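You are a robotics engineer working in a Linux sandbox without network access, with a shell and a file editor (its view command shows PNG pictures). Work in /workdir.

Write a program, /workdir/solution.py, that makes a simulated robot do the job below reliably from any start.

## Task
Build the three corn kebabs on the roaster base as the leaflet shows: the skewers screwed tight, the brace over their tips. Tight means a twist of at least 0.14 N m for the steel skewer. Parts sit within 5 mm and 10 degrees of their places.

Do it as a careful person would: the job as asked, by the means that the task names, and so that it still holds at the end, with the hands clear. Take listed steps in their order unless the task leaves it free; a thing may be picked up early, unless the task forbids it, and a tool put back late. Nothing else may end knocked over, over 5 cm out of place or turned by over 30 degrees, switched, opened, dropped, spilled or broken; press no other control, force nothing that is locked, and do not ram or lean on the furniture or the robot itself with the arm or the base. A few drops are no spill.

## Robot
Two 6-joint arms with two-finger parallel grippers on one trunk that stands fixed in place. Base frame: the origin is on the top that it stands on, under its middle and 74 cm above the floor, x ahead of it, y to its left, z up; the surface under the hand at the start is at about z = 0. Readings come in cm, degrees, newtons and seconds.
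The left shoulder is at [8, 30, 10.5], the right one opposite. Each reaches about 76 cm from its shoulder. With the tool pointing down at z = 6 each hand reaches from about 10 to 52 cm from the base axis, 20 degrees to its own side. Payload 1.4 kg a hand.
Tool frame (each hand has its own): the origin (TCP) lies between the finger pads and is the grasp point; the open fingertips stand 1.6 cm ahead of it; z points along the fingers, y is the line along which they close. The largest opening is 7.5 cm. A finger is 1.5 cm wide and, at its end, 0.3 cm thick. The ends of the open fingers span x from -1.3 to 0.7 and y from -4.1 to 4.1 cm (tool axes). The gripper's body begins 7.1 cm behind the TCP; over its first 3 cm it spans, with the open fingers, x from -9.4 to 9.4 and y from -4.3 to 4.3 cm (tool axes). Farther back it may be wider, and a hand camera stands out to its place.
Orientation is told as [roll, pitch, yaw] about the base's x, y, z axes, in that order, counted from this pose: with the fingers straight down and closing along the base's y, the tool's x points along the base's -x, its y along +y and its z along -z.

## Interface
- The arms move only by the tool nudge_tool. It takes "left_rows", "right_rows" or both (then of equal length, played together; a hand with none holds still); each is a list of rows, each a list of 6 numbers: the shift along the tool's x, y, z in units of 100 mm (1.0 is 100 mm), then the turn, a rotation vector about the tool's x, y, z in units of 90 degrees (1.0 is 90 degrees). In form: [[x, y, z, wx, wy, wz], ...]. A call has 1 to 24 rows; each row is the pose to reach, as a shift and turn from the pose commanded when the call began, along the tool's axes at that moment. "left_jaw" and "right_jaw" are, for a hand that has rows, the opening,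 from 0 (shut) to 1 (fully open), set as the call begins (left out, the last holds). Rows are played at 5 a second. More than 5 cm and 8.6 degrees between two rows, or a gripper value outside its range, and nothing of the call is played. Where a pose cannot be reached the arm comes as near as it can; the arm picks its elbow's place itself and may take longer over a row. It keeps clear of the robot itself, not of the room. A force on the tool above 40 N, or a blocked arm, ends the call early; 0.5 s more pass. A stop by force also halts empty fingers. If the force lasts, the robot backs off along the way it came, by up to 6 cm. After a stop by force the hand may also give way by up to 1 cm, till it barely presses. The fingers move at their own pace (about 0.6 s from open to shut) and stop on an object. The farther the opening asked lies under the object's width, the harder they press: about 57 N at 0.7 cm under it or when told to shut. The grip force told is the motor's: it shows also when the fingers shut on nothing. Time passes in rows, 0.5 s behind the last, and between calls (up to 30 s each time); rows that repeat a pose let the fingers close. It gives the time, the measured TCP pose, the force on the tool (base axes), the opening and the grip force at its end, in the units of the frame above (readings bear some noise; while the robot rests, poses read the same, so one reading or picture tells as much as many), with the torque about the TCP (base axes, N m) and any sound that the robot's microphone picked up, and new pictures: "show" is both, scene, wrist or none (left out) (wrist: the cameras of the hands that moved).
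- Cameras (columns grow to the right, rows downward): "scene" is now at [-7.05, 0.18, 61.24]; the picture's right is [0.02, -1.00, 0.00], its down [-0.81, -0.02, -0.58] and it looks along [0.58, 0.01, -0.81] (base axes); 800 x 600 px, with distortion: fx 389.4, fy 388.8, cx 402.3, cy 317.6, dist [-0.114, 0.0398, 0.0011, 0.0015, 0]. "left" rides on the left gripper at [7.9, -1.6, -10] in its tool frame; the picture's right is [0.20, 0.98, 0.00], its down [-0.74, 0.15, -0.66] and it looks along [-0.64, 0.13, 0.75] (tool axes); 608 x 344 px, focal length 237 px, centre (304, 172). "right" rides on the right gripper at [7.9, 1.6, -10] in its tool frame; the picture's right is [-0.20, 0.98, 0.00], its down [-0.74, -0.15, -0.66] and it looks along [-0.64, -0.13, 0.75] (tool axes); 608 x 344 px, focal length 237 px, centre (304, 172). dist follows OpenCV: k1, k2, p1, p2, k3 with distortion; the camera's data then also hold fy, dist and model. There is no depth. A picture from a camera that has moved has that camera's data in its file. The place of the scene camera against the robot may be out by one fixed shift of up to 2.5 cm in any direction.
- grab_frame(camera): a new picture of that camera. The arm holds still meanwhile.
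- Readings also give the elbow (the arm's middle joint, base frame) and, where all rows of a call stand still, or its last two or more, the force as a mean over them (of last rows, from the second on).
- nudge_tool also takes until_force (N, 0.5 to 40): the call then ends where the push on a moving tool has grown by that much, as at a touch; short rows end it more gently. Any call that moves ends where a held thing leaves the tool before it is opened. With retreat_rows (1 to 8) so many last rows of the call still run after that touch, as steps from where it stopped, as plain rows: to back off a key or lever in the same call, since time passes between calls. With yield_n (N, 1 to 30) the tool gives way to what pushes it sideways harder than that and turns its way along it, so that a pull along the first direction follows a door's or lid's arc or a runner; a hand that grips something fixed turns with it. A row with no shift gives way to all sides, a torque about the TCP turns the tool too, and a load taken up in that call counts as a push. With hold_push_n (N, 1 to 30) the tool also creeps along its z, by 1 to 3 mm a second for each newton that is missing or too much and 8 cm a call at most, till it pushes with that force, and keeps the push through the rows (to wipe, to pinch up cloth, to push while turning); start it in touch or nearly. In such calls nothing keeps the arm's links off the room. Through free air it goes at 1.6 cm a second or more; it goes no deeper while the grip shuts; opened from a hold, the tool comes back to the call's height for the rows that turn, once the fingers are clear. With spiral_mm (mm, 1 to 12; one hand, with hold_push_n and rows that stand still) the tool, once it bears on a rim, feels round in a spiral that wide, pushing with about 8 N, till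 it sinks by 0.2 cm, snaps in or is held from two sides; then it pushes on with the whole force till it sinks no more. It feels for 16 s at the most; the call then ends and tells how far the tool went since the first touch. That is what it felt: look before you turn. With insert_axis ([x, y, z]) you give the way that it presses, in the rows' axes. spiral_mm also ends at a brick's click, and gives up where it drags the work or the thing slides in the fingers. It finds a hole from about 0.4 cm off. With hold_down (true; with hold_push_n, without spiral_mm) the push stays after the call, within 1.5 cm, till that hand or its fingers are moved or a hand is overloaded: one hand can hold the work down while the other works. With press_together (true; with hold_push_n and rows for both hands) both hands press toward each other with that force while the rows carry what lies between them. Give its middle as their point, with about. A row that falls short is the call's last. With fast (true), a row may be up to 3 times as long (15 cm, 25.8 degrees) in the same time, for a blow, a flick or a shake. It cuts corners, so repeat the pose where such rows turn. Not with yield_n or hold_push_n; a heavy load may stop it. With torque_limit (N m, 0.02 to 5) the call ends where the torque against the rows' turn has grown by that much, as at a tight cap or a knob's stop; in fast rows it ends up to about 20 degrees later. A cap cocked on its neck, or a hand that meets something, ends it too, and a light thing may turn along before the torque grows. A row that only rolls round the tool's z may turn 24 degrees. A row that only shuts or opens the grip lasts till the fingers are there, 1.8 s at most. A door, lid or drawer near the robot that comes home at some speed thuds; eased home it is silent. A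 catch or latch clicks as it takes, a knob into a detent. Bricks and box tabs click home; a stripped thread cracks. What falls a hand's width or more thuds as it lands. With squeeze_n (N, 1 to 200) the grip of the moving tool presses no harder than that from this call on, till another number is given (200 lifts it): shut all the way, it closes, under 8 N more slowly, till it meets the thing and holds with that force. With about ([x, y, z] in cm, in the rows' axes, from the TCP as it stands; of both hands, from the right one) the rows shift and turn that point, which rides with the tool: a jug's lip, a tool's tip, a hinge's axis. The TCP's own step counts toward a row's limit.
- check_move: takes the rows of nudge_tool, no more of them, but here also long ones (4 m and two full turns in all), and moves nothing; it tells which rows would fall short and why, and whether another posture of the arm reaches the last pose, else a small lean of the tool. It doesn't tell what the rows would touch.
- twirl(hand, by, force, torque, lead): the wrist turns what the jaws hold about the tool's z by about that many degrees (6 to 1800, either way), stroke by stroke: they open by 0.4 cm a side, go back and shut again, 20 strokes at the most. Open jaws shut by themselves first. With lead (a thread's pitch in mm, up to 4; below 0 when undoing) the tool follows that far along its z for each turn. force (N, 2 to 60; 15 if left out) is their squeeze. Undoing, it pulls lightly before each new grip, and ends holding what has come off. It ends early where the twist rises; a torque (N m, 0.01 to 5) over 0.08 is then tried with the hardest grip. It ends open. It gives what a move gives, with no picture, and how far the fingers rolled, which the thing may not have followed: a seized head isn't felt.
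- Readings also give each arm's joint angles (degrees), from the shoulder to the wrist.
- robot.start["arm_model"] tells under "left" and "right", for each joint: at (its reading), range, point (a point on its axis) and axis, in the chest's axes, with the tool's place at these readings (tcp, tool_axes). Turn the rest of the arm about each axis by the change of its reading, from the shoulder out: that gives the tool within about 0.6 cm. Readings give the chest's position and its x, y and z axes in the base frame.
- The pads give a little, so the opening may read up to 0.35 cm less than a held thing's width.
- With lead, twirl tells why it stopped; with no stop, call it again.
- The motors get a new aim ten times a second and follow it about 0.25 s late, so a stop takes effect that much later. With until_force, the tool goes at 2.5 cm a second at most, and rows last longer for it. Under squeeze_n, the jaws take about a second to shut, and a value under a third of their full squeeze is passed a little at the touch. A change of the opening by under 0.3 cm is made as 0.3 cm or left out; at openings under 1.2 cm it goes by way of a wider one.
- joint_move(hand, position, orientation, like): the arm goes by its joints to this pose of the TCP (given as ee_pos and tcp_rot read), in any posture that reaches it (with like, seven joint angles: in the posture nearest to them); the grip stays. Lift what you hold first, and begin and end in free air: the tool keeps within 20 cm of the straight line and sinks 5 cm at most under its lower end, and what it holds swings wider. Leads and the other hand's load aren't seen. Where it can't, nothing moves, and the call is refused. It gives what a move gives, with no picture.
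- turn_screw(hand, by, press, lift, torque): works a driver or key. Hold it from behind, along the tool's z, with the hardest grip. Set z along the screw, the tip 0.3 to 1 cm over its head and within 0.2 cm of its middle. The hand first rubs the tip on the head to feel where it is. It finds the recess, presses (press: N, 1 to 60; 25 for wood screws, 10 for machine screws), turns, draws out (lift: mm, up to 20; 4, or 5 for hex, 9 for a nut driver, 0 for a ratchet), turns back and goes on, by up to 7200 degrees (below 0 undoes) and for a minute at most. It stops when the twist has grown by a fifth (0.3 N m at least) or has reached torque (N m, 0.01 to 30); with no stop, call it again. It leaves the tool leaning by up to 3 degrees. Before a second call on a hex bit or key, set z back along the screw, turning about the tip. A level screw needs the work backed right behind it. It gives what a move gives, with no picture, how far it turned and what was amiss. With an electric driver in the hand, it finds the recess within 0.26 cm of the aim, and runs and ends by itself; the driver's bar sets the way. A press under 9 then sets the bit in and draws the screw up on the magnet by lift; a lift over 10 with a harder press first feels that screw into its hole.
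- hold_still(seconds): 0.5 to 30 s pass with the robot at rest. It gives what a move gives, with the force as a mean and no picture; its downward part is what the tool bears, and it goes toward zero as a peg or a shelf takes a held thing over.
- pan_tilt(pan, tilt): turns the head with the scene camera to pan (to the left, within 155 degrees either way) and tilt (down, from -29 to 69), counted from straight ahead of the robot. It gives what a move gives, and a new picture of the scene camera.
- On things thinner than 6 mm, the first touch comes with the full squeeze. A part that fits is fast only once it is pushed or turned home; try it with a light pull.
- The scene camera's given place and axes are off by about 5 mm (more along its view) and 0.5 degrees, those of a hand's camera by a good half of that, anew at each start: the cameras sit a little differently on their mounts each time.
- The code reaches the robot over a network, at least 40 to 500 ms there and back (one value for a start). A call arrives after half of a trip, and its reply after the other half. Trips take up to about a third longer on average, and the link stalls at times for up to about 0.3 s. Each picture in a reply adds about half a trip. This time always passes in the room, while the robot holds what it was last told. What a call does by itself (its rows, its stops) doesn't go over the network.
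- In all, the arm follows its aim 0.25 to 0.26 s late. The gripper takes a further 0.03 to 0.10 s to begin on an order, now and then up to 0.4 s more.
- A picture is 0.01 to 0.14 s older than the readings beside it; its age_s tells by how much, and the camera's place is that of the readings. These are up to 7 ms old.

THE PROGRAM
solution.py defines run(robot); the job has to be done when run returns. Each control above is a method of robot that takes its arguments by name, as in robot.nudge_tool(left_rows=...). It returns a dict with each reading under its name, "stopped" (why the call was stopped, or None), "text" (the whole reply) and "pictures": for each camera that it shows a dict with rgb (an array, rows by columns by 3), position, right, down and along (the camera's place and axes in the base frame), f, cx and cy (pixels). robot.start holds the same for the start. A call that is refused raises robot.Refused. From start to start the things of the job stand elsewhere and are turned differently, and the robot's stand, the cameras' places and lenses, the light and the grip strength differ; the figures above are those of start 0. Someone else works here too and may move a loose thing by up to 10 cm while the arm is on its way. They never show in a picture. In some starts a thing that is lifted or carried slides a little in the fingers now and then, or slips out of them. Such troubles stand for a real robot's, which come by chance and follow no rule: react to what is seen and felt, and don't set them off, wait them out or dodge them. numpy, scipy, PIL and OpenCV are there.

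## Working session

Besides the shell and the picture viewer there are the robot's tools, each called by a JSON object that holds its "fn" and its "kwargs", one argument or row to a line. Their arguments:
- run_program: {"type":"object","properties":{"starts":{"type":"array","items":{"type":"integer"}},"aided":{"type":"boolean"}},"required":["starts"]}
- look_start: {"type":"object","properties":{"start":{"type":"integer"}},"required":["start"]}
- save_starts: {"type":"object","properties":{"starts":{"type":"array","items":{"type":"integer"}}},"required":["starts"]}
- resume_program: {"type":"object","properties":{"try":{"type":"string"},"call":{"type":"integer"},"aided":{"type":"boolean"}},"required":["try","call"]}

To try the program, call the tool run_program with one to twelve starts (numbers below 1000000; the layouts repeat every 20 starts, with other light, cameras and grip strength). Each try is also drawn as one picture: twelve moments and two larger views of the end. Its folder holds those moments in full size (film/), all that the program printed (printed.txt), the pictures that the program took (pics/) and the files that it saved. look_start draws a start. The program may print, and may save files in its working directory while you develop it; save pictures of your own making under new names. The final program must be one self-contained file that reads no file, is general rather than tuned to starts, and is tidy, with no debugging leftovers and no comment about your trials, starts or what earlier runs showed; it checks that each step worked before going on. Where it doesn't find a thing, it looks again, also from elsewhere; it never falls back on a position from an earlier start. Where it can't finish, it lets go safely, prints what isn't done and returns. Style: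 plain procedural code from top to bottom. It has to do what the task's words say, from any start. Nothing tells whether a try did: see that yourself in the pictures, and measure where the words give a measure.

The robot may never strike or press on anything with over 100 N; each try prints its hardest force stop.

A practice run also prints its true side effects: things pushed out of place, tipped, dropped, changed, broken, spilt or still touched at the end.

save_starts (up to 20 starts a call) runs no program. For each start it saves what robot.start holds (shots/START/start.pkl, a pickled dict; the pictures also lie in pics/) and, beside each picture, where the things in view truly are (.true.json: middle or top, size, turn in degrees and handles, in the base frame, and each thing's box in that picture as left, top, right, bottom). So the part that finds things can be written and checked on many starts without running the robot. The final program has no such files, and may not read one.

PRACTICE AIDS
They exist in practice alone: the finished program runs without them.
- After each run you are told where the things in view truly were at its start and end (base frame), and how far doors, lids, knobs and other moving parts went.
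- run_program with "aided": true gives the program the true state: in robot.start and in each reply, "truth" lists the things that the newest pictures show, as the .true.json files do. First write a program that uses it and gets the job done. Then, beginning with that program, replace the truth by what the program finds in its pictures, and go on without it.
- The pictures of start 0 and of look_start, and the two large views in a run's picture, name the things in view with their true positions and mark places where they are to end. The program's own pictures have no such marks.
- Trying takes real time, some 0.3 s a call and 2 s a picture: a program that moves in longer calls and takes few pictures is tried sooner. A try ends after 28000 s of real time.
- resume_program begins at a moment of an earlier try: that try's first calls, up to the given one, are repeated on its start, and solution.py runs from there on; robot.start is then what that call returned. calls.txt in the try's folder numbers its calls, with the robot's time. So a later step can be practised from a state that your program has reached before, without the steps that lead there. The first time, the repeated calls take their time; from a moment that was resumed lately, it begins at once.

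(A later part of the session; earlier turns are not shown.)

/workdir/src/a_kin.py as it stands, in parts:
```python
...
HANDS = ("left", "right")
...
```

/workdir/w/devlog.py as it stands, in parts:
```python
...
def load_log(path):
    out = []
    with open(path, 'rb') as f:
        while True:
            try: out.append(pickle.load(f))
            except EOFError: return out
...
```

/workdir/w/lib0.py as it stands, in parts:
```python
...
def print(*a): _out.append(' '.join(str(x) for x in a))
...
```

{"fn": "run_program", "kwargs": {
  "starts": [0,1,2,5,7,12,18],
  "aided": true
}}

```text
start 0: the program ran to its end; ended at 2032 s after 1298 calls; force stops 0; side effects: none; picture: runs/017_start0/film.png
truly, at the start (base frame, cm): roaster base middle [32.3, -0.3, 1.2], turned -91.0 degrees; corn wheel middle [17.2, 22.6, 1.1], turned -91.0 degrees; corn wheel middle [23.6, 39.6, 1.8], turned 86.0 degrees; corn wheel middle [33.3, 38.7, 2.0], turned 150.0 degrees; zucchini round middle [24.8, -19.4, 2.1], turned -102.0 degrees; zucchini round middle [44.3, -19.9, 1.5], turned 102.0 degrees; zucchini round middle [44.0, -29.1, 1.7], turned -16.0 degrees; sausage round middle [38.4, -13.2, 1.7], turned -8.0 degrees; sausage round middle [30.4, -26.6, 2.2], turned -87.0 degrees; sausage round middle [12.9, -19.8, 1.0], turned -147.0 degrees; corn wheel middle [15.4, 30.6, 1.1], turned -167.0 degrees; corn wheel middle [30.7, 25.7, 2.3], turned -90.0 degrees; corn wheel middle [21.6, 14.8, 2.3], turned -99.0 degrees; skewer brace middle [45.9, 28.9, 3.2], turned -77.0 degrees; steel skewer middle [38.1, -18.4, 8.0], turned -87.0 degrees; steel skewer middle [38.4, -26.2, 8.0], turned -87.0 degrees
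truly, at the end (base frame, cm): roaster base middle [32.2, -0.4, 1.2], turned -91.0 degrees; corn wheel middle [29.4, -4.8, 4.3], turned 179.0 degrees; corn wheel middle [23.6, 39.6, 1.8], turned 86.0 degrees; corn wheel middle [33.3, 38.7, 2.0], turned 150.0 degrees; zucchini round middle [29.7, 4.1, 6.3], turned 153.0 degrees; zucchini round middle [29.5, -4.9, 6.3], turned 47.0 degrees; sausage round middle [12.9, -19.8, 1.0], turned -147.0 degrees; corn wheel middle [29.7, 4.2, 4.3], turned -130.0 degrees; skewer brace middle [45.9, 28.9, 3.2], turned -77.0 degrees; skewer board middle [30.4, -26.6, 1.0], turned -87.0 degrees; checked napkin middle [39.0, -50.3, 1.8], its own corners [[44.3, -46.9, 0.1], [47.6, -52.5, 2.3], [39.2, -56.5, 0.1], [29.6, -40.6, 0.1]], 24% lying open

    put_on(kind, k)
    ~~~~~~^^^^^^^^^
  File "solution.py", line 1781, in put_on
    raise Trouble(last)
<run_path>.Trouble: the sausage is not where it was

start 1: the program ran to its end; ended at 1650 s after 907 calls; force stops 0; side effects: none; picture: runs/017_start1/film.png
truly, at the start (base frame, cm): roaster base middle [36.1, 7.4, 1.2], turned -91.0 degrees; corn wheel middle [45.2, 24.8, 2.3], turned 151.0 degrees; corn wheel middle [17.5, 23.0, 1.1], turned -175.0 degrees; zucchini round middle [51.6, -25.6, 0.9], turned 180.0 degrees; zucchini round middle [49.8, -7.5, 1.6], turned 133.0 degrees; zucchini round middle [30.0, -22.2, 2.1], turned -148.0 degrees; sausage round middle [50.7, -17.2, 1.0], turned 122.0 degrees; sausage round middle [36.4, -17.0, 2.2], turned -87.0 degrees; sausage round middle [39.4, -24.7, 2.2], turned 49.0 degrees; corn wheel middle [35.6, 49.4, 1.9], turned 68.0 degrees; corn wheel middle [34.6, 36.2, 2.3], turned -93.0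 degrees; corn wheel middle [29.1, 25.0, 2.3], turned -161.0 degrees; skewer brace middle [51.3, 40.4, 3.2], turned -76.0 degrees; steel skewer middle [43.9, -8.8, 8.0], turned -87.0 degrees; steel skewer middle [44.3, -16.6, 8.0], turned -87.0 degrees; steel skewer middle [44.7, -24.4, 8.0], turned -87.0 degrees
truly, at the end (base frame, cm): roaster base middle [36.1, 7.4, 1.2], turned -91.0 degrees; corn wheel middle [33.6, 11.9, 10.3], turned 18.0 degrees; corn wheel middle [33.6, 12.0, 4.3], turned 122.0 degrees; corn wheel middle [33.5, 3.0, 4.3], turned -175.0 degrees; zucchini round middle [33.3, 2.9, 6.3], turned -130.0 degrees; zucchini round middle [41.4, 7.3, 6.3], turned 156.0 degrees; zucchini round middle [33.7, 11.9, 6.3], turned -116.0 degrees; sausage round middle [33.6, 11.8, 8.2], turned 173.0 degrees; sausage round middle [41.2, 7.2, 8.2], turned -63.0 degrees; sausage round middle [33.3, 2.9, 8.2], turned 89.0 degrees; corn wheel middle [33.4, 3.0, 10.3], turned -20.0 degrees; corn wheel middle [41.2, 7.3, 10.3], turned -144.0 degrees; corn wheel middle [41.4, 7.2, 4.3], turned 159.0 degrees; skewer brace middle [36.6, 7.9, 13.4], turned -83.0 degrees; steel skewer middle [41.3, 7.3, 8.0], turned -68.0 degrees; steel skewer middle [33.6, 11.9, 8.0], turned -36.0 degrees

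start 2: the program ran to its end; ended at 1583 s after 1028 calls; force stops 0; side effects: none; picture: runs/017_start2/film.png
truly, at the start (base frame, cm): roaster base middle [39.3, 4.6, 1.2], turned -92.0 degrees; corn wheel middle [18.8, 31.5, 1.1], turned 161.0 degrees; corn wheel middle [35.6, 46.9, 1.1], turned 13.0 degrees; corn wheel middle [17.7, 19.3, 1.1], turned -112.0 degrees; zucchini round middle [38.2, -9.8, 2.1], turned 18.0 degrees; zucchini round middle [19.7, -12.0, 0.9], turned 35.0 degrees; zucchini round middle [24.9, -34.8, 1.6], turned -162.0 degrees; sausage round middle [50.4, -11.2, 1.0], turned -174.0 degrees; sausage round middle [36.0, -21.5, 2.2], turned -90.0 degrees; sausage round middle [20.0, -20.3, 1.0], turned 18.0 degrees; corn wheel middle [44.0, 20.1, 2.3], turned -167.0 degrees; corn wheel middle [34.4, 30.0, 2.3], turned -90.0 degrees; corn wheel middle [30.2, 37.3, 2.3], turned 168.0 degrees; skewer brace middle [47.9, 36.6, 3.2], turned -16.0 degrees; steel skewer middle [44.0, -13.7, 8.0], turned -90.0 degrees; steel skewer middle [44.0, -21.5, 8.0], turned -90.0 degrees
truly, at the end (base frame, cm): roaster base middle [39.2, 4.6, 1.2], turned -92.0 degrees; corn wheel middle [36.6, 0.3, 10.3], turned 83.0 degrees; corn wheel middle [36.7, 9.2, 10.3], turned -45.0 degrees; corn wheel middle [36.5, 0.3, 4.3], turned -162.0 degrees; zucchini round middle [44.5, 4.5, 6.3], turned 37.0 degrees; zucchini round middle [36.8, 9.1, 6.3], turned 55.0 degrees; zucchini round middle [36.4, 0.3, 6.3], turned -76.0 degrees; sausage round middle [44.5, 4.4, 8.2], turned -134.0 degrees; sausage round middle [36.8, 9.3, 8.2], turned -60.0 degrees; sausage round middle [36.6, 0.2, 8.2], turned 78.0 degrees; corn wheel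 middle [44.4, 4.3, 4.3], turned -177.0 degrees; corn wheel middle [36.8, 9.2, 4.3], turned -120.0 degrees; corn wheel middle [44.4, 4.4, 10.3], turned 118.0 degrees; skewer brace middle [40.5, 4.6, 13.4], turned -92.0 degrees; steel skewer middle [44.4, 4.4, 8.0], turned -59.0 degrees; steel skewer middle [36.8, 9.2, 8.0], turned -44.0 degrees

start 5: the program ran to its end; ended at 1800 s after 1054 calls; force stops 0; side effects: none; picture: runs/017_start5/film.png
truly, at the start (base frame, cm): roaster base middle [40.0, -0.5, 1.2], turned -98.0 degrees; corn wheel middle [23.2, 36.4, 2.0], turned 20.0 degrees; corn wheel middle [34.8, 42.5, 1.1], turned -62.0 degrees; corn wheel middle [19.3, 19.7, 1.1], turned 117.0 degrees; zucchini round middle [30.9, -25.2, 2.1], turned -96.0 degrees; zucchini round middle [18.2, -23.7, 0.9], turned 158.0 degrees; zucchini round middle [50.0, -20.3, 1.6], turned 86.0 degrees; sausage round middle [36.0, -26.5, 2.2], turned -90.0 degrees; sausage round middle [49.6, -36.3, 1.7], turned -117.0 degrees; corn wheel middle [23.4, 29.6, 2.1], turned -10.0 degrees; corn wheel middle [35.1, 27.4, 2.3], turned -88.0 degrees; corn wheel middle [42.9, 21.9, 2.3], turned 120.0 degrees; skewer brace middle [47.0, 40.0, 3.2], turned -14.0 degrees; steel skewer middle [44.0, -18.7, 8.0], turned -90.0 degrees; steel skewer middle [44.0, -26.5, 8.0], turned -90.0 degrees; steel skewer middle [44.0, -34.3, 8.0], turned -90.0 degrees
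truly, at the end (base frame, cm): roaster base middle [40.0, -0.5, 1.2], turned -97.0 degrees; corn wheel middle [36.9, -4.7, 10.3], turned -143.0 degrees; corn wheel middle [45.2, -1.1, 10.3], turned 178.0 degrees; corn wheel middle [36.8, -4.8, 4.3], turned 147.0 degrees; zucchini round middle [37.9, 4.3, 6.3], turned -56.0 degrees; zucchini round middle [36.7, -4.7, 6.3], turned 109.0 degrees; zucchini round middle [45.1, -1.3, 6.3], turned 124.0 degrees; sausage round middle [36.7, -4.7, 8.2], turned -11.0 degrees; sausage round middle [45.1, -1.1, 8.2], turned -71.0 degrees; sausage round middle [37.9, 4.3, 8.2], turned -61.0 degrees; corn wheel middle [40.0, -1.6, 1.7], turned 151.0 degrees; corn wheel middle [37.9, 4.2, 4.3], turned -117.0 degrees; corn wheel middle [45.1, -1.3, 4.3], turned 102.0 degrees; skewer brace middle [41.1, -0.3, 13.2], turned -98.0 degrees; steel skewer middle [45.1, -1.2, 8.0], turned -60.0 degrees; steel skewer middle [38.0, 4.3, 8.0], turned -41.0 degrees

start 7: the program ran to its end; ended at 2546 s after 1628 calls; force stops 0; side effects: none; picture: runs/017_start7/film.png
truly, at the start (base frame, cm): roaster base middle [37.5, -6.0, 1.2], turned -90.0 degrees; corn wheel middle [39.1, 9.4, 2.3], turned -53.0 degrees; corn wheel middle [18.8, 18.0, 1.1], turned -146.0 degrees; corn wheel middle [33.1, 26.4, 2.3], turned -79.0 degrees; zucchini round middle [23.2, -21.2, 2.1], turned 41.0 degrees; zucchini round middle [34.0, -22.8, 2.1], turned 8.0 degrees; zucchini round middle [27.8, -27.5, 2.1], turned -155.0 degrees; sausage round middle [32.6, 5.5, 1.5], turned 2.0 degrees; sausage round middle [34.9, -32.0, 2.2], turned -86.0 degrees; sausage round middle [52.0, -36.3, 1.0], turned -55.0 degrees;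 corn wheel middle [19.4, 28.8, 1.1], turned -7.0 degrees; corn wheel middle [34.4, 20.0, 2.3], turned -90.0 degrees; corn wheel middle [31.0, 37.3, 1.1], turned 167.0 degrees; skewer brace middle [46.7, 30.4, 3.2], turned -47.0 degrees; steel skewer middle [42.4, -23.7, 8.0], turned -86.0 degrees; steel skewer middle [42.8, -31.5, 8.0], turned -87.0 degrees
truly, at the end (base frame, cm): roaster base middle [37.5, -6.0, 1.2], turned -90.0 degrees; corn wheel middle [42.6, -5.9, 4.3], turned -103.0 degrees; corn wheel middle [34.8, -10.5, 4.3], turned -177.0 degrees; corn wheel middle [42.8, -6.0, 10.3], turned -123.0 degrees; zucchini round middle [34.8, -1.5, 6.3], turned 82.0 degrees; zucchini round middle [42.6, -6.0, 6.3], turned 23.0 degrees; zucchini round middle [35.0, -10.6, 6.3], turned -114.0 degrees; sausage round middle [34.9, -10.5, 8.2], turned -113.0 degrees; sausage round middle [42.7, -6.0, 8.2], turned -57.0 degrees; sausage round middle [34.8, -1.5, 8.2], turned -5.0 degrees; corn wheel middle [34.8, -1.5, 10.3], turned -127.0 degrees; corn wheel middle [34.9, -1.5, 4.3], turned -104.0 degrees; corn wheel middle [34.9, -10.4, 10.3], turned 87.0 degrees; skewer brace middle [16.0, 3.3, 2.0], turned -127.0 degrees; steel skewer middle [42.7, -6.0, 8.0], turned -57.0 degrees; steel skewer middle [34.9, -1.5, 8.0], turned -24.0 degrees
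n
    put_on(kind, k)
    ~~~~~~^^^^^^^^^
  File "solution.py", line 1781, in put_on
    raise Trouble(last)
<run_path>.Trouble: no brace is found within reach

start 12: the program ran to its end; ended at 2204 s after 1643 calls; force stops 0; side effects: kebab brace is still touched; picture: runs/017_start12/film.png
truly, at the start (base frame, cm): roaster base middle [37.7, -6.8, 1.2], turned -91.0 degrees; corn wheel middle [20.4, 29.8, 1.1], turned 98.0 degrees; corn wheel middle [18.5, 19.8, 1.1], turned -122.0 degrees; corn wheel middle [34.7, 26.9, 2.3], turned 119.0 degrees; zucchini round middle [32.0, -21.8, 2.1], turned 70.0 degrees; zucchini round middle [16.9, -18.9, 0.9], turned -27.0 degrees; sausage round middle [27.2, -29.0, 2.2], turned -107.0 degrees; sausage round middle [36.0, -31.5, 2.2], turned -90.0 degrees; sausage round middle [50.3, -27.1, 1.0], turned 161.0 degrees; corn wheel middle [27.7, 37.4, 1.1], turned 179.0 degrees; corn wheel middle [34.4, 20.0, 2.3], turned -90.0 degrees; corn wheel middle [27.6, 24.9, 2.3], turned -88.0 degrees; skewer brace middle [47.6, 16.3, 3.2], turned -90.0 degrees; steel skewer middle [44.0, -23.7, 8.0], turned -90.0 degrees; steel skewer middle [44.0, -31.5, 8.0], turned -90.0 degrees; steel skewer middle [44.0, -39.3, 8.0], turned -90.0 degrees
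truly, at the end (base frame, cm): roaster base middle [37.7, -6.8, 1.2], turned -91.0 degrees; corn wheel middle [35.3, -2.3, 10.3], turned -3.0 degrees; corn wheel middle [35.0, -2.2, 4.3], turned -161.0 degrees; corn wheel middle [42.9, -6.8, 10.3], turned 89.0 degrees; zucchini round middle [42.8, -6.9, 6.3], turned 80.0 degrees; zucchini round middle [35.2, -2.4, 6.3], turned 23.0 degrees; zucchini round middle [35.1, -11.3, 6.3], turned -120.0 degrees; sausage round middle [35.1, -2.2, 8.2], turned -46.0 degrees; sausage round middle [35.1, -11.3, 8.2], turned -59.0 degrees; sausage round middle [42.8, -6.8, 8.2], turned -169.0 degrees; corn wheel middle [35.0, -11.4, 10.3], turned 89.0 degrees; corn wheel middle [42.9, -6.9, 4.3], turned -130.0 degrees; corn wheel middle [35.0, -11.2, 4.3], turned -140.0 degrees; skewer brace middle [36.4, -7.5, 18.1], turned 144.0 degrees; steel skewer middle [42.9, -6.9, 8.0], turned -62.0 degrees; steel skewer middle [35.2, -2.2, 8.0], turned -39.0 degrees
 in run
    put_on(kind, k)
    ~~~~~~^^^^^^^^^
  File "solution.py", line 1781, in put_on
    raise Trouble(last)
<run_path>.Trouble: the brace does not go on

start 18: the program ran to its end; ended at 2378 s after 1550 calls; force stops 0; side effects: none; picture: runs/017_start18/film.png
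truly, at the start (base frame, cm): roaster base middle [33.0, 8.3, 1.2], turned -83.0 degrees; corn wheel middle [20.6, 24.1, 2.3], turned -31.0 degrees; corn wheel middle [14.3, 46.8, 1.1], turned 7.0 degrees; corn wheel middle [12.6, 22.0, 1.1], turned 165.0 degrees; zucchini round middle [12.1, -10.6, 0.9], turned -174.0 degrees; zucchini round middle [21.1, -17.3, 2.1], turned -135.0 degrees; zucchini round middle [23.0, -34.1, 0.9], turned -99.0 degrees; sausage round middle [13.5, -16.4, 1.0], turned -49.0 degrees; sausage round middle [31.0, -16.5, 2.2], turned -90.0 degrees; sausage round middle [27.7, -20.9, 2.2], turned -90.0 degrees; corn wheel middle [29.4, 35.0, 2.3], turned -90.0 degrees; corn wheel middle [29.8, 47.9, 2.0], turned -39.0 degrees; skewer brace middle [41.4, 30.4, 3.2], turned -74.0 degrees; steel skewer middle [39.0, -8.7, 8.0], turned -90.0 degrees; steel skewer middle [39.0, -16.5, 8.0], turned -90.0 degrees; steel skewer middle [39.0, -24.3, 8.0], turned -90.0 degrees
truly, at the end (base frame, cm): roaster base middle [32.9, 8.2, 1.2], turned -84.0 degrees; corn wheel middle [38.1, 8.9, 4.3], turned -100.0 degrees; corn wheel middle [38.1, 8.9, 10.3], turned -53.0 degrees; corn wheel middle [30.9, 3.6, 10.3], turned 135.0 degrees; zucchini round middle [38.1, 8.8, 6.3], turned 125.0 degrees; zucchini round middle [29.8, 12.4, 6.3], turned -95.0 degrees; zucchini round middle [30.8, 3.4, 6.3], turned 1.0 degrees; sausage round middle [30.8, 3.5, 8.2], turned -109.0 degrees; sausage round middle [29.8, 12.4, 8.2], turned -50.0 degrees; corn wheel middle [30.0, 12.5, 10.3], turned 132.0 degrees; corn wheel middle [30.0, 12.4, 4.3], turned -129.0 degrees; corn wheel middle [30.8, 3.5, 4.3], turned -143.0 degrees; skewer brace middle [32.9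, 8.6, 13.4], turned -84.0 degrees; steel skewer middle [38.1, 8.8, 8.0], turned -61.0 degrees; steel skewer middle [29.9, 12.4, 8.0], turned -43.0 degrees; steel skewer middle [30.9, 3.5, 8.0], turned -40.0 degrees
```

```bash
cd /workdir; for k in 0 1 2 5 7 12 18; do echo "== $k"; grep -E "TROUBLE|DONE|cpu|NOT SEEN|no way|^put down|^stock|^  #" runs/017_start$k/out.txt | grep -v "torque grew" | cut -c1-200 | uniq -c | head -40; done
```

```text
== 0
      1     NOT SEEN
      1   #741 t1226 nudge_tool r [12.87, -20.01, 2.53] F[0.9, 0.3, 1.1] T[-0.01, 0.02, -0.01] w4.79 g0  right hand out of reach, approached as far as the arm can: row 2 (row 2: the arm would meet the robot's
      1 TROUBLE the right hand is held up on its way to the sausage n 741 t 1226.1
      1     no way out
      1   #743 t1229 nudge_tool r [12.88, -19.93, 2.71] F[-0.1, -1.1, -1.7] T[0.0, -0.01, 0.0] w5.78 g0  right hand out of reach, approached as far as the arm can: row 1 (row 1: the arm would meet the robot's
      1 stock sausage [-0.28  0.19 -0.21  7.38 -4.64  0.  ] -0.035 [32.26 -0.44 -0.01  0.    0.   -1.31]
      1 TROUBLE the sausage is not where it was n 831 t 1373.2
      1 stock sausage [-0.34  0.05 -0.18  7.33 -1.2   0.  ] -0.036 [32.3  -0.43 -0.06  0.    0.   -1.55]
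      1 TROUBLE the sausage is not where it was n 941 t 1531.5
      1 stock sausage [-0.27  0.1  -0.14  5.57 -3.51  0.  ] -0.053 [32.31 -0.39 -0.03  0.    0.   -1.76]
      1 TROUBLE the sausage is not where it was n 1048 t 1690.2
      1 stock sausage [-0.34  0.09 -0.19  8.14 -2.67  0.  ] -0.036 [32.26 -0.44 -0.02  0.    0.   -1.29]
      1 TROUBLE the sausage is not where it was n 1174 t 1862.7
      1 stock sausage [-0.13  0.07 -0.19  1.87 -2.69  0.  ] -0.035 [32.22 -0.31 -0.02  0.    0.   -1.24]
      1 TROUBLE the sausage is not where it was n 1298 t 2031.0
      1 cpu 198.681
== 1
      1     no way out
      1   #456 t927 nudge_tool l [17.28, 23.64, 4.79] F[0.5, -1.7, 0.0] T[0.01, -0.03, 0.02] w6.29 g0  left hand out of reach, approached as far as the arm can: row 3 (row 3: the arm would meet the robot's bo
      1 TROUBLE the left hand is held up on its way to the corn n 456 t 926.7
      1 stock corn [ 0.09  0.17  0.11 -0.94 -3.4   0.  ] -0.016 [36.    7.43  0.1   0.    0.    0.14]
      1     NOT SEEN
      1 DONE t 1649.8
      1 cpu 122.565
== 2
      1   #724 t1176 nudge_tool l [18.79, 31.24, 5.46] F[-0.2, 0.5, 0.6] T[-0.04, 0.0, -0.03] w6.26 g0  left hand out of reach, approached as far as the arm can: row 2 (row 2: the arm would meet the robot's b
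      1 TROUBLE the left hand is held up on its way to the corn n 724 t 1175.5
      1 stock corn [ 0.04 -0.1  -0.01  0.61  1.55  0.  ] -0.082 [39.25  4.61  0.02  0.    0.   -2.17]
      1 TROUBLE no corn is found within reach n 856 t 1368.0
      1 stock corn [-0.05 -0.06  0.11  0.9   0.99  0.  ] -0.26 [39.21  4.57  0.06  0.    0.   -1.6 ]
      1 DONE t 1583.1
      1 cpu 152.929
== 5
      1     NOT SEEN
      1 TROUBLE the corn is not where it was n 618 t 1099.2
      1 stock corn [-0.07 -0.1  -0.01  0.47  4.    0.  ] -0.046 [39.95 -0.55  0.02  0.    0.   -6.17]
      1 TROUBLE the corn is not where it was n 719 t 1271.7
      1 stock corn [-0.11  0.09  0.03  4.49 -3.51  0.  ] -0.149 [39.87 -0.52 -0.03  0.    0.   -6.74]
      1 TROUBLE the corn is not where it was n 791 t 1403.2
      1 stock corn [-0.38  0.09  0.23  7.46 -0.66  0.  ] -0.115 [39.91 -0.45  0.02  0.    0.   -7.11]
      1 TROUBLE the corn is not where it was n 883 t 1539.0
      1 stock corn [-0.22  0.15  0.21  4.34 -2.09  0.  ] -0.164 [39.82 -0.52  0.07  0.    0.   -7.04]
      1     NOT SEEN
      1 DONE t 1799.5
      1 cpu 191.779
== 7
      1     NOT SEEN
      1 TROUBLE the sausage is not where it was n 662 t 1100.4
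      1 stock sausage [-0.28 -0.02 -0.03  7.58  1.07  0.  ] 0.0 [37.44 -6.03 -0.03  0.    0.    0.42]
      1 put down sausage [ 22.    -6.     1.53  49.92  74.88 -23.69] n 736
      1   #759 t1267 nudge_tool l [22.14, -6.05, 4.39] F[-0.5, 1.5, 1.7] T[0.01, 0.03, 0.0] w4.79 g0  the left forearm leant on something, up to 5 N
      1   #760 t1268 nudge_tool l [22.12, -6.04, 4.35] F[-2.1, 1.6, 1.5] T[-0.01, -0.09, 0.0] w4.79 g0  the left forearm leant on something, up to 9 N
      1   #761 t1269 nudge_tool l [22.12, -5.93, 4.33] F[-3.0, 1.7, 2.6] T[-0.06, -0.05, 0.0] w4.79 g0  the left forearm leant on something, up to 9 N
      1   #762 t1270 nudge_tool l [22.16, -5.91, 4.32] F[-1.2, -1.2, 1.4] T[-0.08, -0.03, -0.02] w4.79 g0  the left forearm leant on something, up to 8 N
      1   #763 t1271 nudge_tool l [22.15, -5.93, 4.32] F[-1.1, 1.2, 2.7] T[-0.02, -0.02, 0.0] w4.79 g0  the left forearm leant on something, up to 7 N
      1   #764 t1272 nudge_tool l [22.15, -5.91, 4.3] F[-1.9, 0.6, 2.1] T[-0.04, -0.04, 0.04] w4.79 g0  the left forearm leant on something, up to 8 N
      1   #765 t1273 nudge_tool l [22.17, -5.92, 4.31] F[-1.5, 0.4, 1.4] T[-0.07, -0.05, 0.01] w4.79 g0  the left forearm leant on something, up to 8 N
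      1   #766 t1276 nudge_tool l [22.08, -5.94, 4.38] F[-2.4, 0.2, 2.7] T[-0.1, -0.05, 0.0] w3.03 g8  the left forearm leant on something, up to 8 N
      1   #768 t1279 nudge_tool l [22.25, -5.48, 6.36] F[-0.2, -0.3, -0.7] T[-0.02, 0.02, 0.01] w3.03 g7  the left forearm leant on something, up to 8 N
      1 TROUBLE the brace does not go on n 1008 t 1593.2
      1 put down brace [ 18.    -2.     0.     0.     0.   -28.93] n 1009
      1 stock brace [-0.02  0.08 -0.07 -0.24 -1.67  0.33] 0.738 [37.46 -5.99 -0.18  0.    0.    0.41]
      1 TROUBLE the brace does not go on n 1184 t 1859.8
      1 put down brace [  16.     -6.      0.      0.      0.   -151.65] n 1185
      1 stock brace [ 0.02 -0.02 -0.06 -0.62 -0.09 -0.16] 0.595 [37.52 -6.01 -0.15  0.    0.    0.3 ]
      1 TROUBLE the brace does not go on n 1352 t 2114.2
      1 put down brace [ 18.   -2.    0.    0.    0.  -32.3] n 1352
      1 stock brace [ 0.02 -0.03 -0.04 -0.47  0.04 -0.21] 0.644 [37.52 -6.01 -0.1   0.    0.    0.25]
      1 TROUBLE the right hand does not reach [37. -6. 20.] n 1482 t 2307.4
      1 put down brace [  18.     -4.      0.      0.      0.   -155.22] n 1482
      1 stock brace [ 0.02  0.01 -0.05 -0.71 -0.64 -0.44] 0.705 [37.47 -6.   -0.13  0.    0.    0.34]
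      1 TROUBLE the brace is not where it was n 1563 t 2445.7
      1 stock brace [-0.04 -0.01 -0.02 -0.15 -1.07  0.01] 0.59 [37.46 -5.99 -0.05  0.    0.    0.05]
      1 TROUBLE no brace is found within reach n 1628 t 2546.2
      1 cpu 274.896
== 12
      1 TROUBLE the brace cannot be put on as it is held n 732 t 1060.4
      1 put down brace [ 18.    -6.     0.     0.     0.   -52.26] n 732
      1 stock brace [ 0.02 -0.03  0.05  0.11  0.05 -0.71] 0.559 [37.66 -6.83 -0.03  0.    0.   -1.31]
      1 TROUBLE the brace does not go on n 900 t 1282.5
      1 put down brace [ 16.    -6.     0.     0.     0.   -43.05] n 901
      1 stock brace [ 0.03  0.01  0.02  0.31 -0.4   0.23] 0.563 [37.71 -6.79 -0.09  0.    0.   -1.07]
      1 TROUBLE the brace does not go on n 1085 t 1510.2
      1 put down brace [  18.     -6.      0.      0.      0.   -167.57] n 1086
      1 stock brace [-0.03  0.03  0.1   0.08 -0.5  -0.16] 0.581 [37.79 -6.76 -0.07  0.    0.   -0.89]
      1 TROUBLE the brace does not go on n 1267 t 1743.3
      1 put down brace [18.   -6.    0.    0.    0.   72.43] n 1268
      1 stock brace [ 0.   -0.01  0.03  0.08 -0.44 -0.51] 0.626 [37.73 -6.75  0.01  0.    0.   -1.05]
      1 TROUBLE the brace does not go on n 1462 t 1977.7
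      1 put down brace [ 18.   -10.     0.     0.     0.    68.16] n 1463
      1 stock brace [ 0.01  0.04  0.01  0.24 -0.46  0.29] 0.525 [37.7  -6.76 -0.03  0.    0.   -0.69]
      1 TROUBLE the brace does not go on n 1643 t 2203.5
      1 cpu 247.694
== 18
      1   #400 t819 nudge_tool l [19.72, 23.81, 4.61] F[0.4, 1.3, 1.4] T[-0.01, 0.06, 0.0] w6.30 g0  left hand out of reach, approached as far as the arm can: row 4 (row 4: the arm would meet the robot's body
      1 TROUBLE the left hand is held up on its way to the corn n 400 t 818.7
      1 stock corn [-0.06 -0.19  0.01 -0.84  4.8   0.  ] 0.0 [32.81  8.14  0.08  0.    0.    6.61]
      1     NOT SEEN
      1   #830 t1377 nudge_tool r [13.42, 21.09, 3.13] F[-0.4, -0.5, -0.2] T[-0.04, -0.01, 0.03] w5.74 g0  right hand out of reach, approached as far as the arm can: row 2 (row 2: the arm would meet the robot
      1 TROUBLE the right hand is held up on its way to the corn n 830 t 1377.2
      1 stock corn [-0.   -0.16  0.1  -0.45  7.09  0.  ] -0.059 [32.84  8.16  0.04  0.    0.    6.84]
      1 put down corn [ 16.     8.     0.     0.     0.   -45.56] n 1003
      1 put down corn [ 16.     8.     0.     0.     0.   -55.56] n 1114
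      1 TROUBLE the brace does not go on n 1354 t 2062.1
      1 put down brace [ 14.   16.    0.    0.    0.  101.1] n 1355
      1 stock brace [ 0.12  0.05 -0.06 -0.62  0.17 -0.01] 0.798 [32.73  8.13  0.07  0.    0.    7.84]
      1 TROUBLE no brace is found within reach n 1440 t 2182.1
      1 stock brace [ 0.06  0.05  0.08  0.94 -0.46  0.65] 0.741 [32.78  8.11  0.07  0.    0.    7.89]
      1 DONE t 2378.3
      1 cpu 199.802
```

View /workdir/runs/017_start1/film.png

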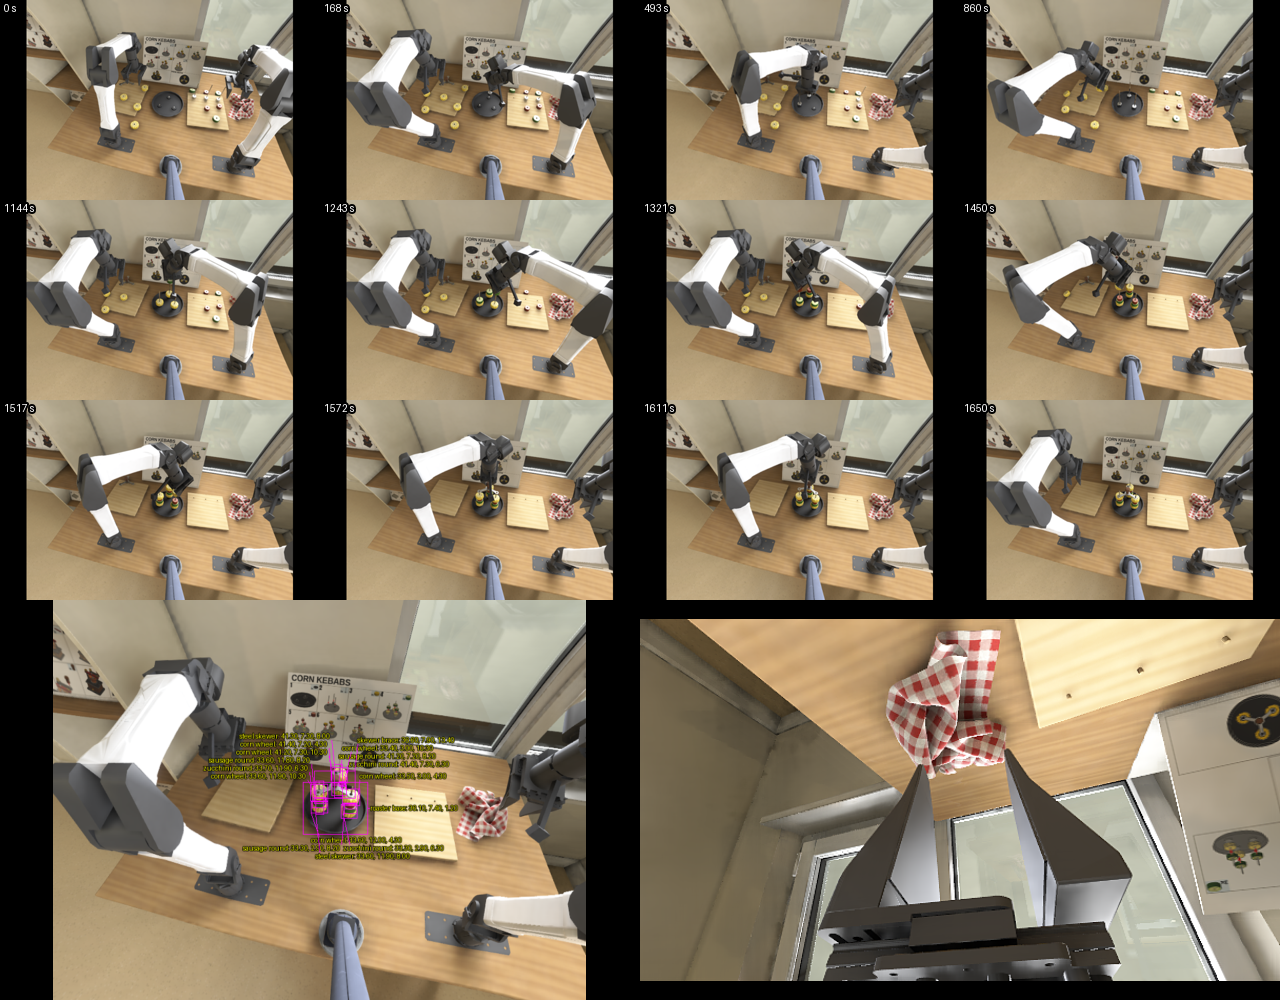

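```bash
cd /workdir && cat > w/t32.py <<'E'
exec(open('w/dev.py').read())
for k,n in ((0,741),(1,456),(2,724),(18,400),(18,830)):
    L=load_log('runs/017_start%d/log.pkl'%k)
    print('==',k,n)
    for i in range(n-14,n+1):
        name,kw,r=L[i]
        if name=='check_move': print(i,len(list(kw.values())[0]),r['text'][:150])
        elif i==n: print(i,[l for l in r['text'].split('\n') if 'reach' in l][0][60:],[ (r[h+'_joint angles'],r[h+'_tcp_rot']) for h in HANDS if h+'_rows' in kw])
E
python3 w/t32.py; for k in 0 1 2 5 7 12 18; do grep -h "sight" runs/017_start$k/out.txt | awk -v k=$k '{for(i=1;i<=NF;i++) if($i=="like" && $(i+1)<1.0) print k,$0}' | cut -c1-170; done
```

```text
== 0 741
727 5 right hand would fall short: row 4, 5 (row 4: the arm would meet the robot's body; short by 3.3 cm and 0.0 degrees; no clear posture reaches the last 
728 5 right hand would fall short: row 4, 5 (row 4: the arm would meet the robot's body; short by 1.4 cm and 0.0 degrees; no clear posture reaches the last 
729 5 right hand would fall short: row 4, 5 (row 4: the arm would meet the robot's body; short by 2.0 cm and 0.0 degrees; no clear posture reaches the last 
730 5 right hand would fall short: row 4, 5 (row 4: the arm would meet the robot's body; short by 3.1 cm and 0.0 degrees; no clear posture reaches the last 
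731 5 every row is in reach
732 16 every row is in reach
733 17 every row is in reach
734 13 every row is in reach
735 16 every row is in reach
736 14 every row is in reach
741 ow 2 (row 2: the arm would meet the robot's body; short by 0.4 cm and 0.0 degrees) [([61.5, -38.8, 0.0, 151.8, 57.5, 106.9, 57.9], [-0.8, -19.2, 2.3])]
== 1 456
451 5 left hand would fall short: row 4, 5 (row 4: the arm would meet the robot's body; short by 4.4 cm and 0.0 degrees; another posture of the arm reaches 
452 5 every row is in reach
453 12 every row is in reach
456 w 3 (row 3: the arm would meet the robot's body; short by 0.6 cm and 0.0 degrees) [([8.9, -31.6, 0.0, 145.0, 70.6, 60.1, -100.3], [1.3, -30.1, -108.4])]
== 2 724
718 5 every row is in reach
721 12 every row is in reach
724 w 2 (row 2: the arm would meet the robot's body; short by 1.0 cm and 0.0 degrees) [([14.9, -31.1, 0.0, 143.2, 72.6, 119.8, 98.9], [0.3, -30.1, 82.7])]
== 18 400
386 6 every row is in reach
392 5 every row is in reach
393 14 every row is in reach
394 11 every row is in reach
395 12 every row is in reach
396 11 every row is in reach
400 w 4 (row 4: the arm would meet the robot's body; short by 0.4 cm and 0.0 degrees) [([29.2, -47.0, 0.0, 152.0, 48.9, 101.1, 26.5], [-2.7, -28.2, 0.5])]
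== 18 830
817 5 right hand would fall short: row 4, 5 (row 4: the arm would meet the robot's body; short by 1.2 cm and 0.0 degrees; no clear posture reaches the last 
818 5 right hand would fall short: row 4, 5 (row 4: the arm would meet the robot's body; short by 0.6 cm and 0.0 degrees; no clear posture reaches the last 
819 5 every row is in reach
820 4 every row is in reach
821 10 every row is in reach
822 8 every row is in reach
823 10 every row is in reach
824 5 every row is in reach
825 5 every row is in reach
830 ow 2 (row 2: the arm would meet the robot's body; short by 0.5 cm and 0.0 degrees) [([75.5, 41.2, 0.0, 73.4, 40.4, 59.6, -47.2], [0.1, -38.6, 129.5])]
0     sight corn n 502 [-0.18 -0.03 -0.    0.17 -0.03  0.  ] share 0.5 like 0.0 true-est [ 0.01  0.03 -0.05]
0     sight sausage n 831 [ 0.03 -0.02 -0.   -0.24 -0.06  0.  ] share 0.956 like 0.101 true-est [ 0.01  0.11 -0.18]
0     sight sausage n 941 [-0.1  -0.16 -0.    0.21 -0.11  0.  ] share 0.855 like 0.505 true-est [ 0.09  0.28 -0.12]
0     sight sausage n 1048 [-0.25 -0.31  0.   -0.01  0.31  0.  ] share 0.868 like 0.707 true-est [ 0.24  0.41 -0.13]
0     sight sausage n 1174 [ 0.15 -0.07 -0.   -0.29 -0.12  0.  ] share 0.934 like -0.101 true-est [-0.15  0.09 -0.13]
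0     sight sausage n 1298 [-0.08 -0.02  0.   -0.21 -0.03  0.  ] share 0.842 like 0.0 true-est [ 0.1   0.15 -0.12]
1     sight corn n 455 [-0.04  0.27 -0.    0.08 -1.43  0.  ] share 0.742 like 0.909 true-est [ 0.07 -0.18 -0.25]
1     sight zucchini n 595 [ 0.28 -0.1  -0.   -0.   -0.    0.  ] share 0.461 like 0.0 true-est [ 0.07  0.19 -0.12]
5     sight zucchini n 483 [-0.32  0.02 -0.   -0.3  -0.25  0.  ] share 0.789 like 0.0 true-est [0.2  0.02 0.  ]
5     sight corn n 618 [-0.12 -0.01 -0.   -0.68  0.82  0.  ] share 0.842 like 0.0 true-est [ 0.07 -0.01  0.07]
5     sight corn n 719 [-0.09  0.14  0.    0.46  0.57  0.  ] share 0.917 like 0.0 true-est [ 0.03 -0.13 -0.  ]
5     sight corn n 791 [-0.08  0.12  0.    0.65  0.25  0.  ] share 0.623 like 0.0 true-est [ 0.04 -0.15  0.  ]
5     sight corn n 883 [-0.11 -0.01 -0.   -0.63  0.33  0.  ] share 0.886 like -0.889 true-est [ 0.17  0.03 -0.1 ]
5     sight corn n 988 [-0.   -0.63  0.    0.78 -0.15  0.  ] share 0.362 like 0.0 true-est [ 0.09  0.56 -6.1 ]
7     sight corn n 500 [-0.3  -0.03 -0.    0.06 -0.09  0.  ] share 0.667 like 0.0 true-est [-0.05  0.07 -0.03]
7     sight sausage n 662 [-0.33 -0.1  -0.    1.22  1.01  0.  ] share 0.387 like 0.703 true-est [-4.58 43.33  6.61]
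7     sight brace n 1563 [ 0.41 -0.25  0.    0.84 -0.04 -0.48] share 0.272 like 0.545 
18     sight zucchini n 682 [-0.14 -0.11 -0.    0.88 -0.27  0.  ] share 0.684 like 0.0 true-est [ 0.22  0.2  -0.1 ]
```

```bash
cd /workdir && awk '/^take corn/{c++} {a[NR]=$0} /sight corn n 988/{e=NR} END{for(i=e-17;i<=e+22;i++) print a[i]}' runs/017_start5/out.txt | cut -c1-220; cat w/ovs.py
```

```text
    held corn n 959 slip [ 0.04 -0.05  0.   -0.46  6.14  0.09] [-0.    6.13] share 0.61 0.7 at [ 23.48  30.16   4.12 -28.92  -7.45   1.9 ] true-est [ 0.26 -0.42 -0.08]
mount corn 1 [37.79  4.27 14.84] low 9.594 n 959
    held corn n 967 slip [ 0.01 -0.08  0.   -3.64  7.89  0.57] [-0.03  8.24] share 0.419 0.57 at [37.57  4.23 17.77  3.83  1.18 40.48] true-est [ 0.36 -0.15 -0.16]
    base [ 0.07 -0.02  0.    0.    0.    0.21] 0.799
    site [ 0.03 -0.07  0.   -3.61  7.93  0.54  0.05 -0.11  0.03  0.06 -0.04  0.53] shares [0.43 0.58 0.72 0.85] off [-0.17 -0.09  2.95]
    held corn n 971 slip [-0.02 -0.11  0.   -1.74  6.46  0.07] [-0.03  6.47] share 0.535 0.56 at [37.68  4.37 15.24 -2.28 -0.64 40.29] true-est [ 0.36 -0.16 -0.24]
    base [ 0.07 -0.02  0.    0.    0.    0.43] 0.839
    site [-0.02 -0.11  0.   -1.84  6.57  0.08  0.03 -0.08 -0.01  0.06 -0.04  0.64] shares [0.52 0.   0.77 0.89] off [-0.09  0.09  0.38]
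    held corn n 975 slip [-0.02 -0.11  0.   -0.17  5.28 -0.12] [-0.02  5.14] share 0.538 0.66 at [37.82  4.31 15.38 -2.24 -0.52 40.12] true-est [ 0.33 -0.3  -0.28]
    base [0.22 0.   0.   0.   0.   0.18] 0.781
    site [-0.   -0.08  0.   -0.49  5.35 -0.   -0.06 -0.15 -0.05  0.08 -0.03  0.5 ] shares [0.52 0.14 0.77 0.89] off [-0.05 -0.05  0.49]
    held corn n 979 slip [ 0.02  0.07 -1.01 -3.41 24.02  1.59] [-1.01 24.02] share 0.633 0.59 at [37.23  4.93 14.42 16.89 -9.53 41.56] true-est [ 0.55 -0.65  0.74]
    base [0.22 0.01 0.   0.   0.   0.31] 0.728
    site [ 0.02  0.06 -1.01 -3.4  23.93  1.56 -0.07 -0.16 -0.    0.08 -0.04  0.62] shares [0.65 0.02 0.72 0.88] off [-0.67  0.55 -0.42]
    press [-0.05  0.01 -0.89] [-0.6  0.   1.6]
    held corn n 984 slip [-0.01  0.01 -1.01  0.23 19.   -0.07] [-0.88 22.64] share 0.335 0.66 at [38.08  4.36 13.98 -6.49  0.   40.37] true-est [ 0.24 -0.46  1.03]
    low [ 39.56   3.09  12.33 -10.89   3.72  40.53] [ 2.2 -2.1  3.4]
    sight corn n 988 [-0.   -0.63  0.    0.78 -0.15  0.  ] share 0.362 like 0.0 true-est [ 0.09  0.56 -6.1 ]
    NOT SEEN
take corn left [ 23.78  36.33   1.12 -30.56   0.45   0.  ] pitch 35 n 989 t 1708.8
    sight corn n 995 [-0.09 -0.03  0.    0.74 -0.08  0.  ] share 0.688 like 1.25 true-est [ 0.05  0.1  -0.08]
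    width 4.56
    held corn n 999 slip [ 0.02  0.03  0.    1.19  2.23 -0.03] [-0.07 -0.31] share 0.595 0.67 at [ 23.63  36.21   1.09 -29.47   2.99  -0.73] true-est [ 0.01  0.03 -0.04]
    held corn n 1001 slip [-0.01  0.06  0.    1.1   1.83 -0.02] [-0.07 -0.59] share 0.548 0.65 at [ 23.64  36.2    4.11 -29.29   2.67  -0.88] true-est [-0.01  0.05 -0.07]
mount corn 2 [36.69 -4.67 14.84] low 9.594 n 1001
    held corn n 1011 slip [ 0.04  0.04  0.    1.89  3.63 -0.07] [-0.07 -0.84] share 0.4 0.72 at [  36.66   -4.52   18.06    0.61   -1.65 -160.21] true-est [ 0.03 -0.05  0.04]
    base [ 0.04 -0.03  0.    0.    0.    0.47] 0.655
    site [ 0.06  0.03  0.    1.73  3.94 -0.05 -0.09 -0.02  0.12  0.06 -0.07 -0.17] shares [0.42 0.95 0.62 0.8 ] off [-0.17  0.17  3.34]
    held corn n 1015 slip [ 0.02  0.07  0.    1.36  4.58 -0.05] [-0.07 -0.9 ] share 0.468 0.57 at [  36.73   -4.6    15.18    0.99   -0.06 -160.22] true-est [-0.05 -0.2  -0.08]
    base [0.14 0.04 0.   0.   0.   0.36] 0.624
    site [ 0.    0.08  0.    0.86  5.67  0.   -0.05 -0.09 -0.04  0.03 -0.04  0.52] shares [0.55 0.8  0.6  0.77] off [-0.12  0.08  0.29]
    held corn n 1019 slip [ 0.01  0.06  0.    1.26  4.78 -0.06] [-0.07  4.65] share 0.439 0.55 at [  36.84   -4.67   15.47   -1.08    0.34 -160.21] true-est [ 0.08 -0.04 -0.07]
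    base [0.03 0.03 0.   0.   0.   1.72] 0.686
    site [ 0.02  0.07  0.    1.4   4.96 -0.1   0.05 -0.05 -0.08  0.01 -0.04  0.19] shares [0.44 0.51 0.72 0.83] off [0.04 0.06 0.55]
    press [-0.07  0.18 -0.81] [ 1.2 -0.7  0.5]
    held corn n 1021 slip [ 0.03  0.08  0.    1.42  4.72 -0.07] [0.05 5.7 ] share 0.456 0.61 at [  36.76   -4.55   14.12   -1.17    0.21 -160.2 ] true-est [ 0.07 -0.05 -0.02]
    low [  36.85   -4.62   10.08   -1.44    0.5  -160.2 ] [-0.6  0.5 -0.3]
    sight corn n 1025 [-0.01  0.12 -0.01  1.84 -1.78  0.  ] share 0.564 like 1.025 true-est [ 0.03 -0.06 -0.08]
take brace left [ 46.81  38.86   1.06   0.13   0.07 -44.39] pitch 30 n 1025 t 1754.2
    sight brace n 1029 [ 0.01  0.11  0.01 -1.44 -0.64  0.27] share 0.893 like 1.786 
import sys,cv2,numpy as np
# ovs.py RUN cols scale x0,y0,x1,y1 names...
d='/workdir/runs/'+sys.argv[1]+'/ov/';cols=int(sys.argv[2]);s=float(sys.argv[3]);c=eval(sys.argv[4]);ims=[]
for n in sys.argv[5:]:
    import glob
    f=sorted(glob.glob(d+n+'*'))[0];im=cv2.imread(f)
    if 'scene' not in f: im=im[c[1]:c[3],c[0]:c[2]]
    im=cv2.resize(im,(int((c[2]-c[0])*s),int((c[3]-c[1])*s)));cv2.putText(im,n,(3,15),0,.5,(0,0,255),1);ims.append(im)
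while len(ims)%cols: ims.append(ims[0]*0)
cv2.imwrite('/workdir/w/o.png',np.vstack([np.hstack(ims[i:i+cols]) for i in range(0,len(ims),cols)]))
```

```bash
cd /workdir && python3 w/ovs.py 017_start5 3 0.62 250,60,950,620 0967_left2 0971_left2 0975_left2 0979_left2 0984_left1 0988_left1 1011_left2 1015_left2 1025_left1 2>&1 | tail -1; ls runs/017_start5/ov | sed -n '/^097/p' | head
```

```text
IndexError: list index out of range
0971_left1.jpg
0971_left4.jpg
0971_scene4.jpg
0975_left1.jpg
0975_left4.jpg
0975_scene4.jpg
0979_left1.jpg
0979_left4.jpg
0979_scene4.jpg
```

```bash
cd /workdir && python3 w/ovs.py 017_start5 3 0.62 250,60,950,620 0959_left1 0971_left4 0975_left4 0979_left4 0984_left1 0988_left1 1011_left4 1015_left4 1025_left1 2>&1 | tail -1
```

```text
(no output)
```

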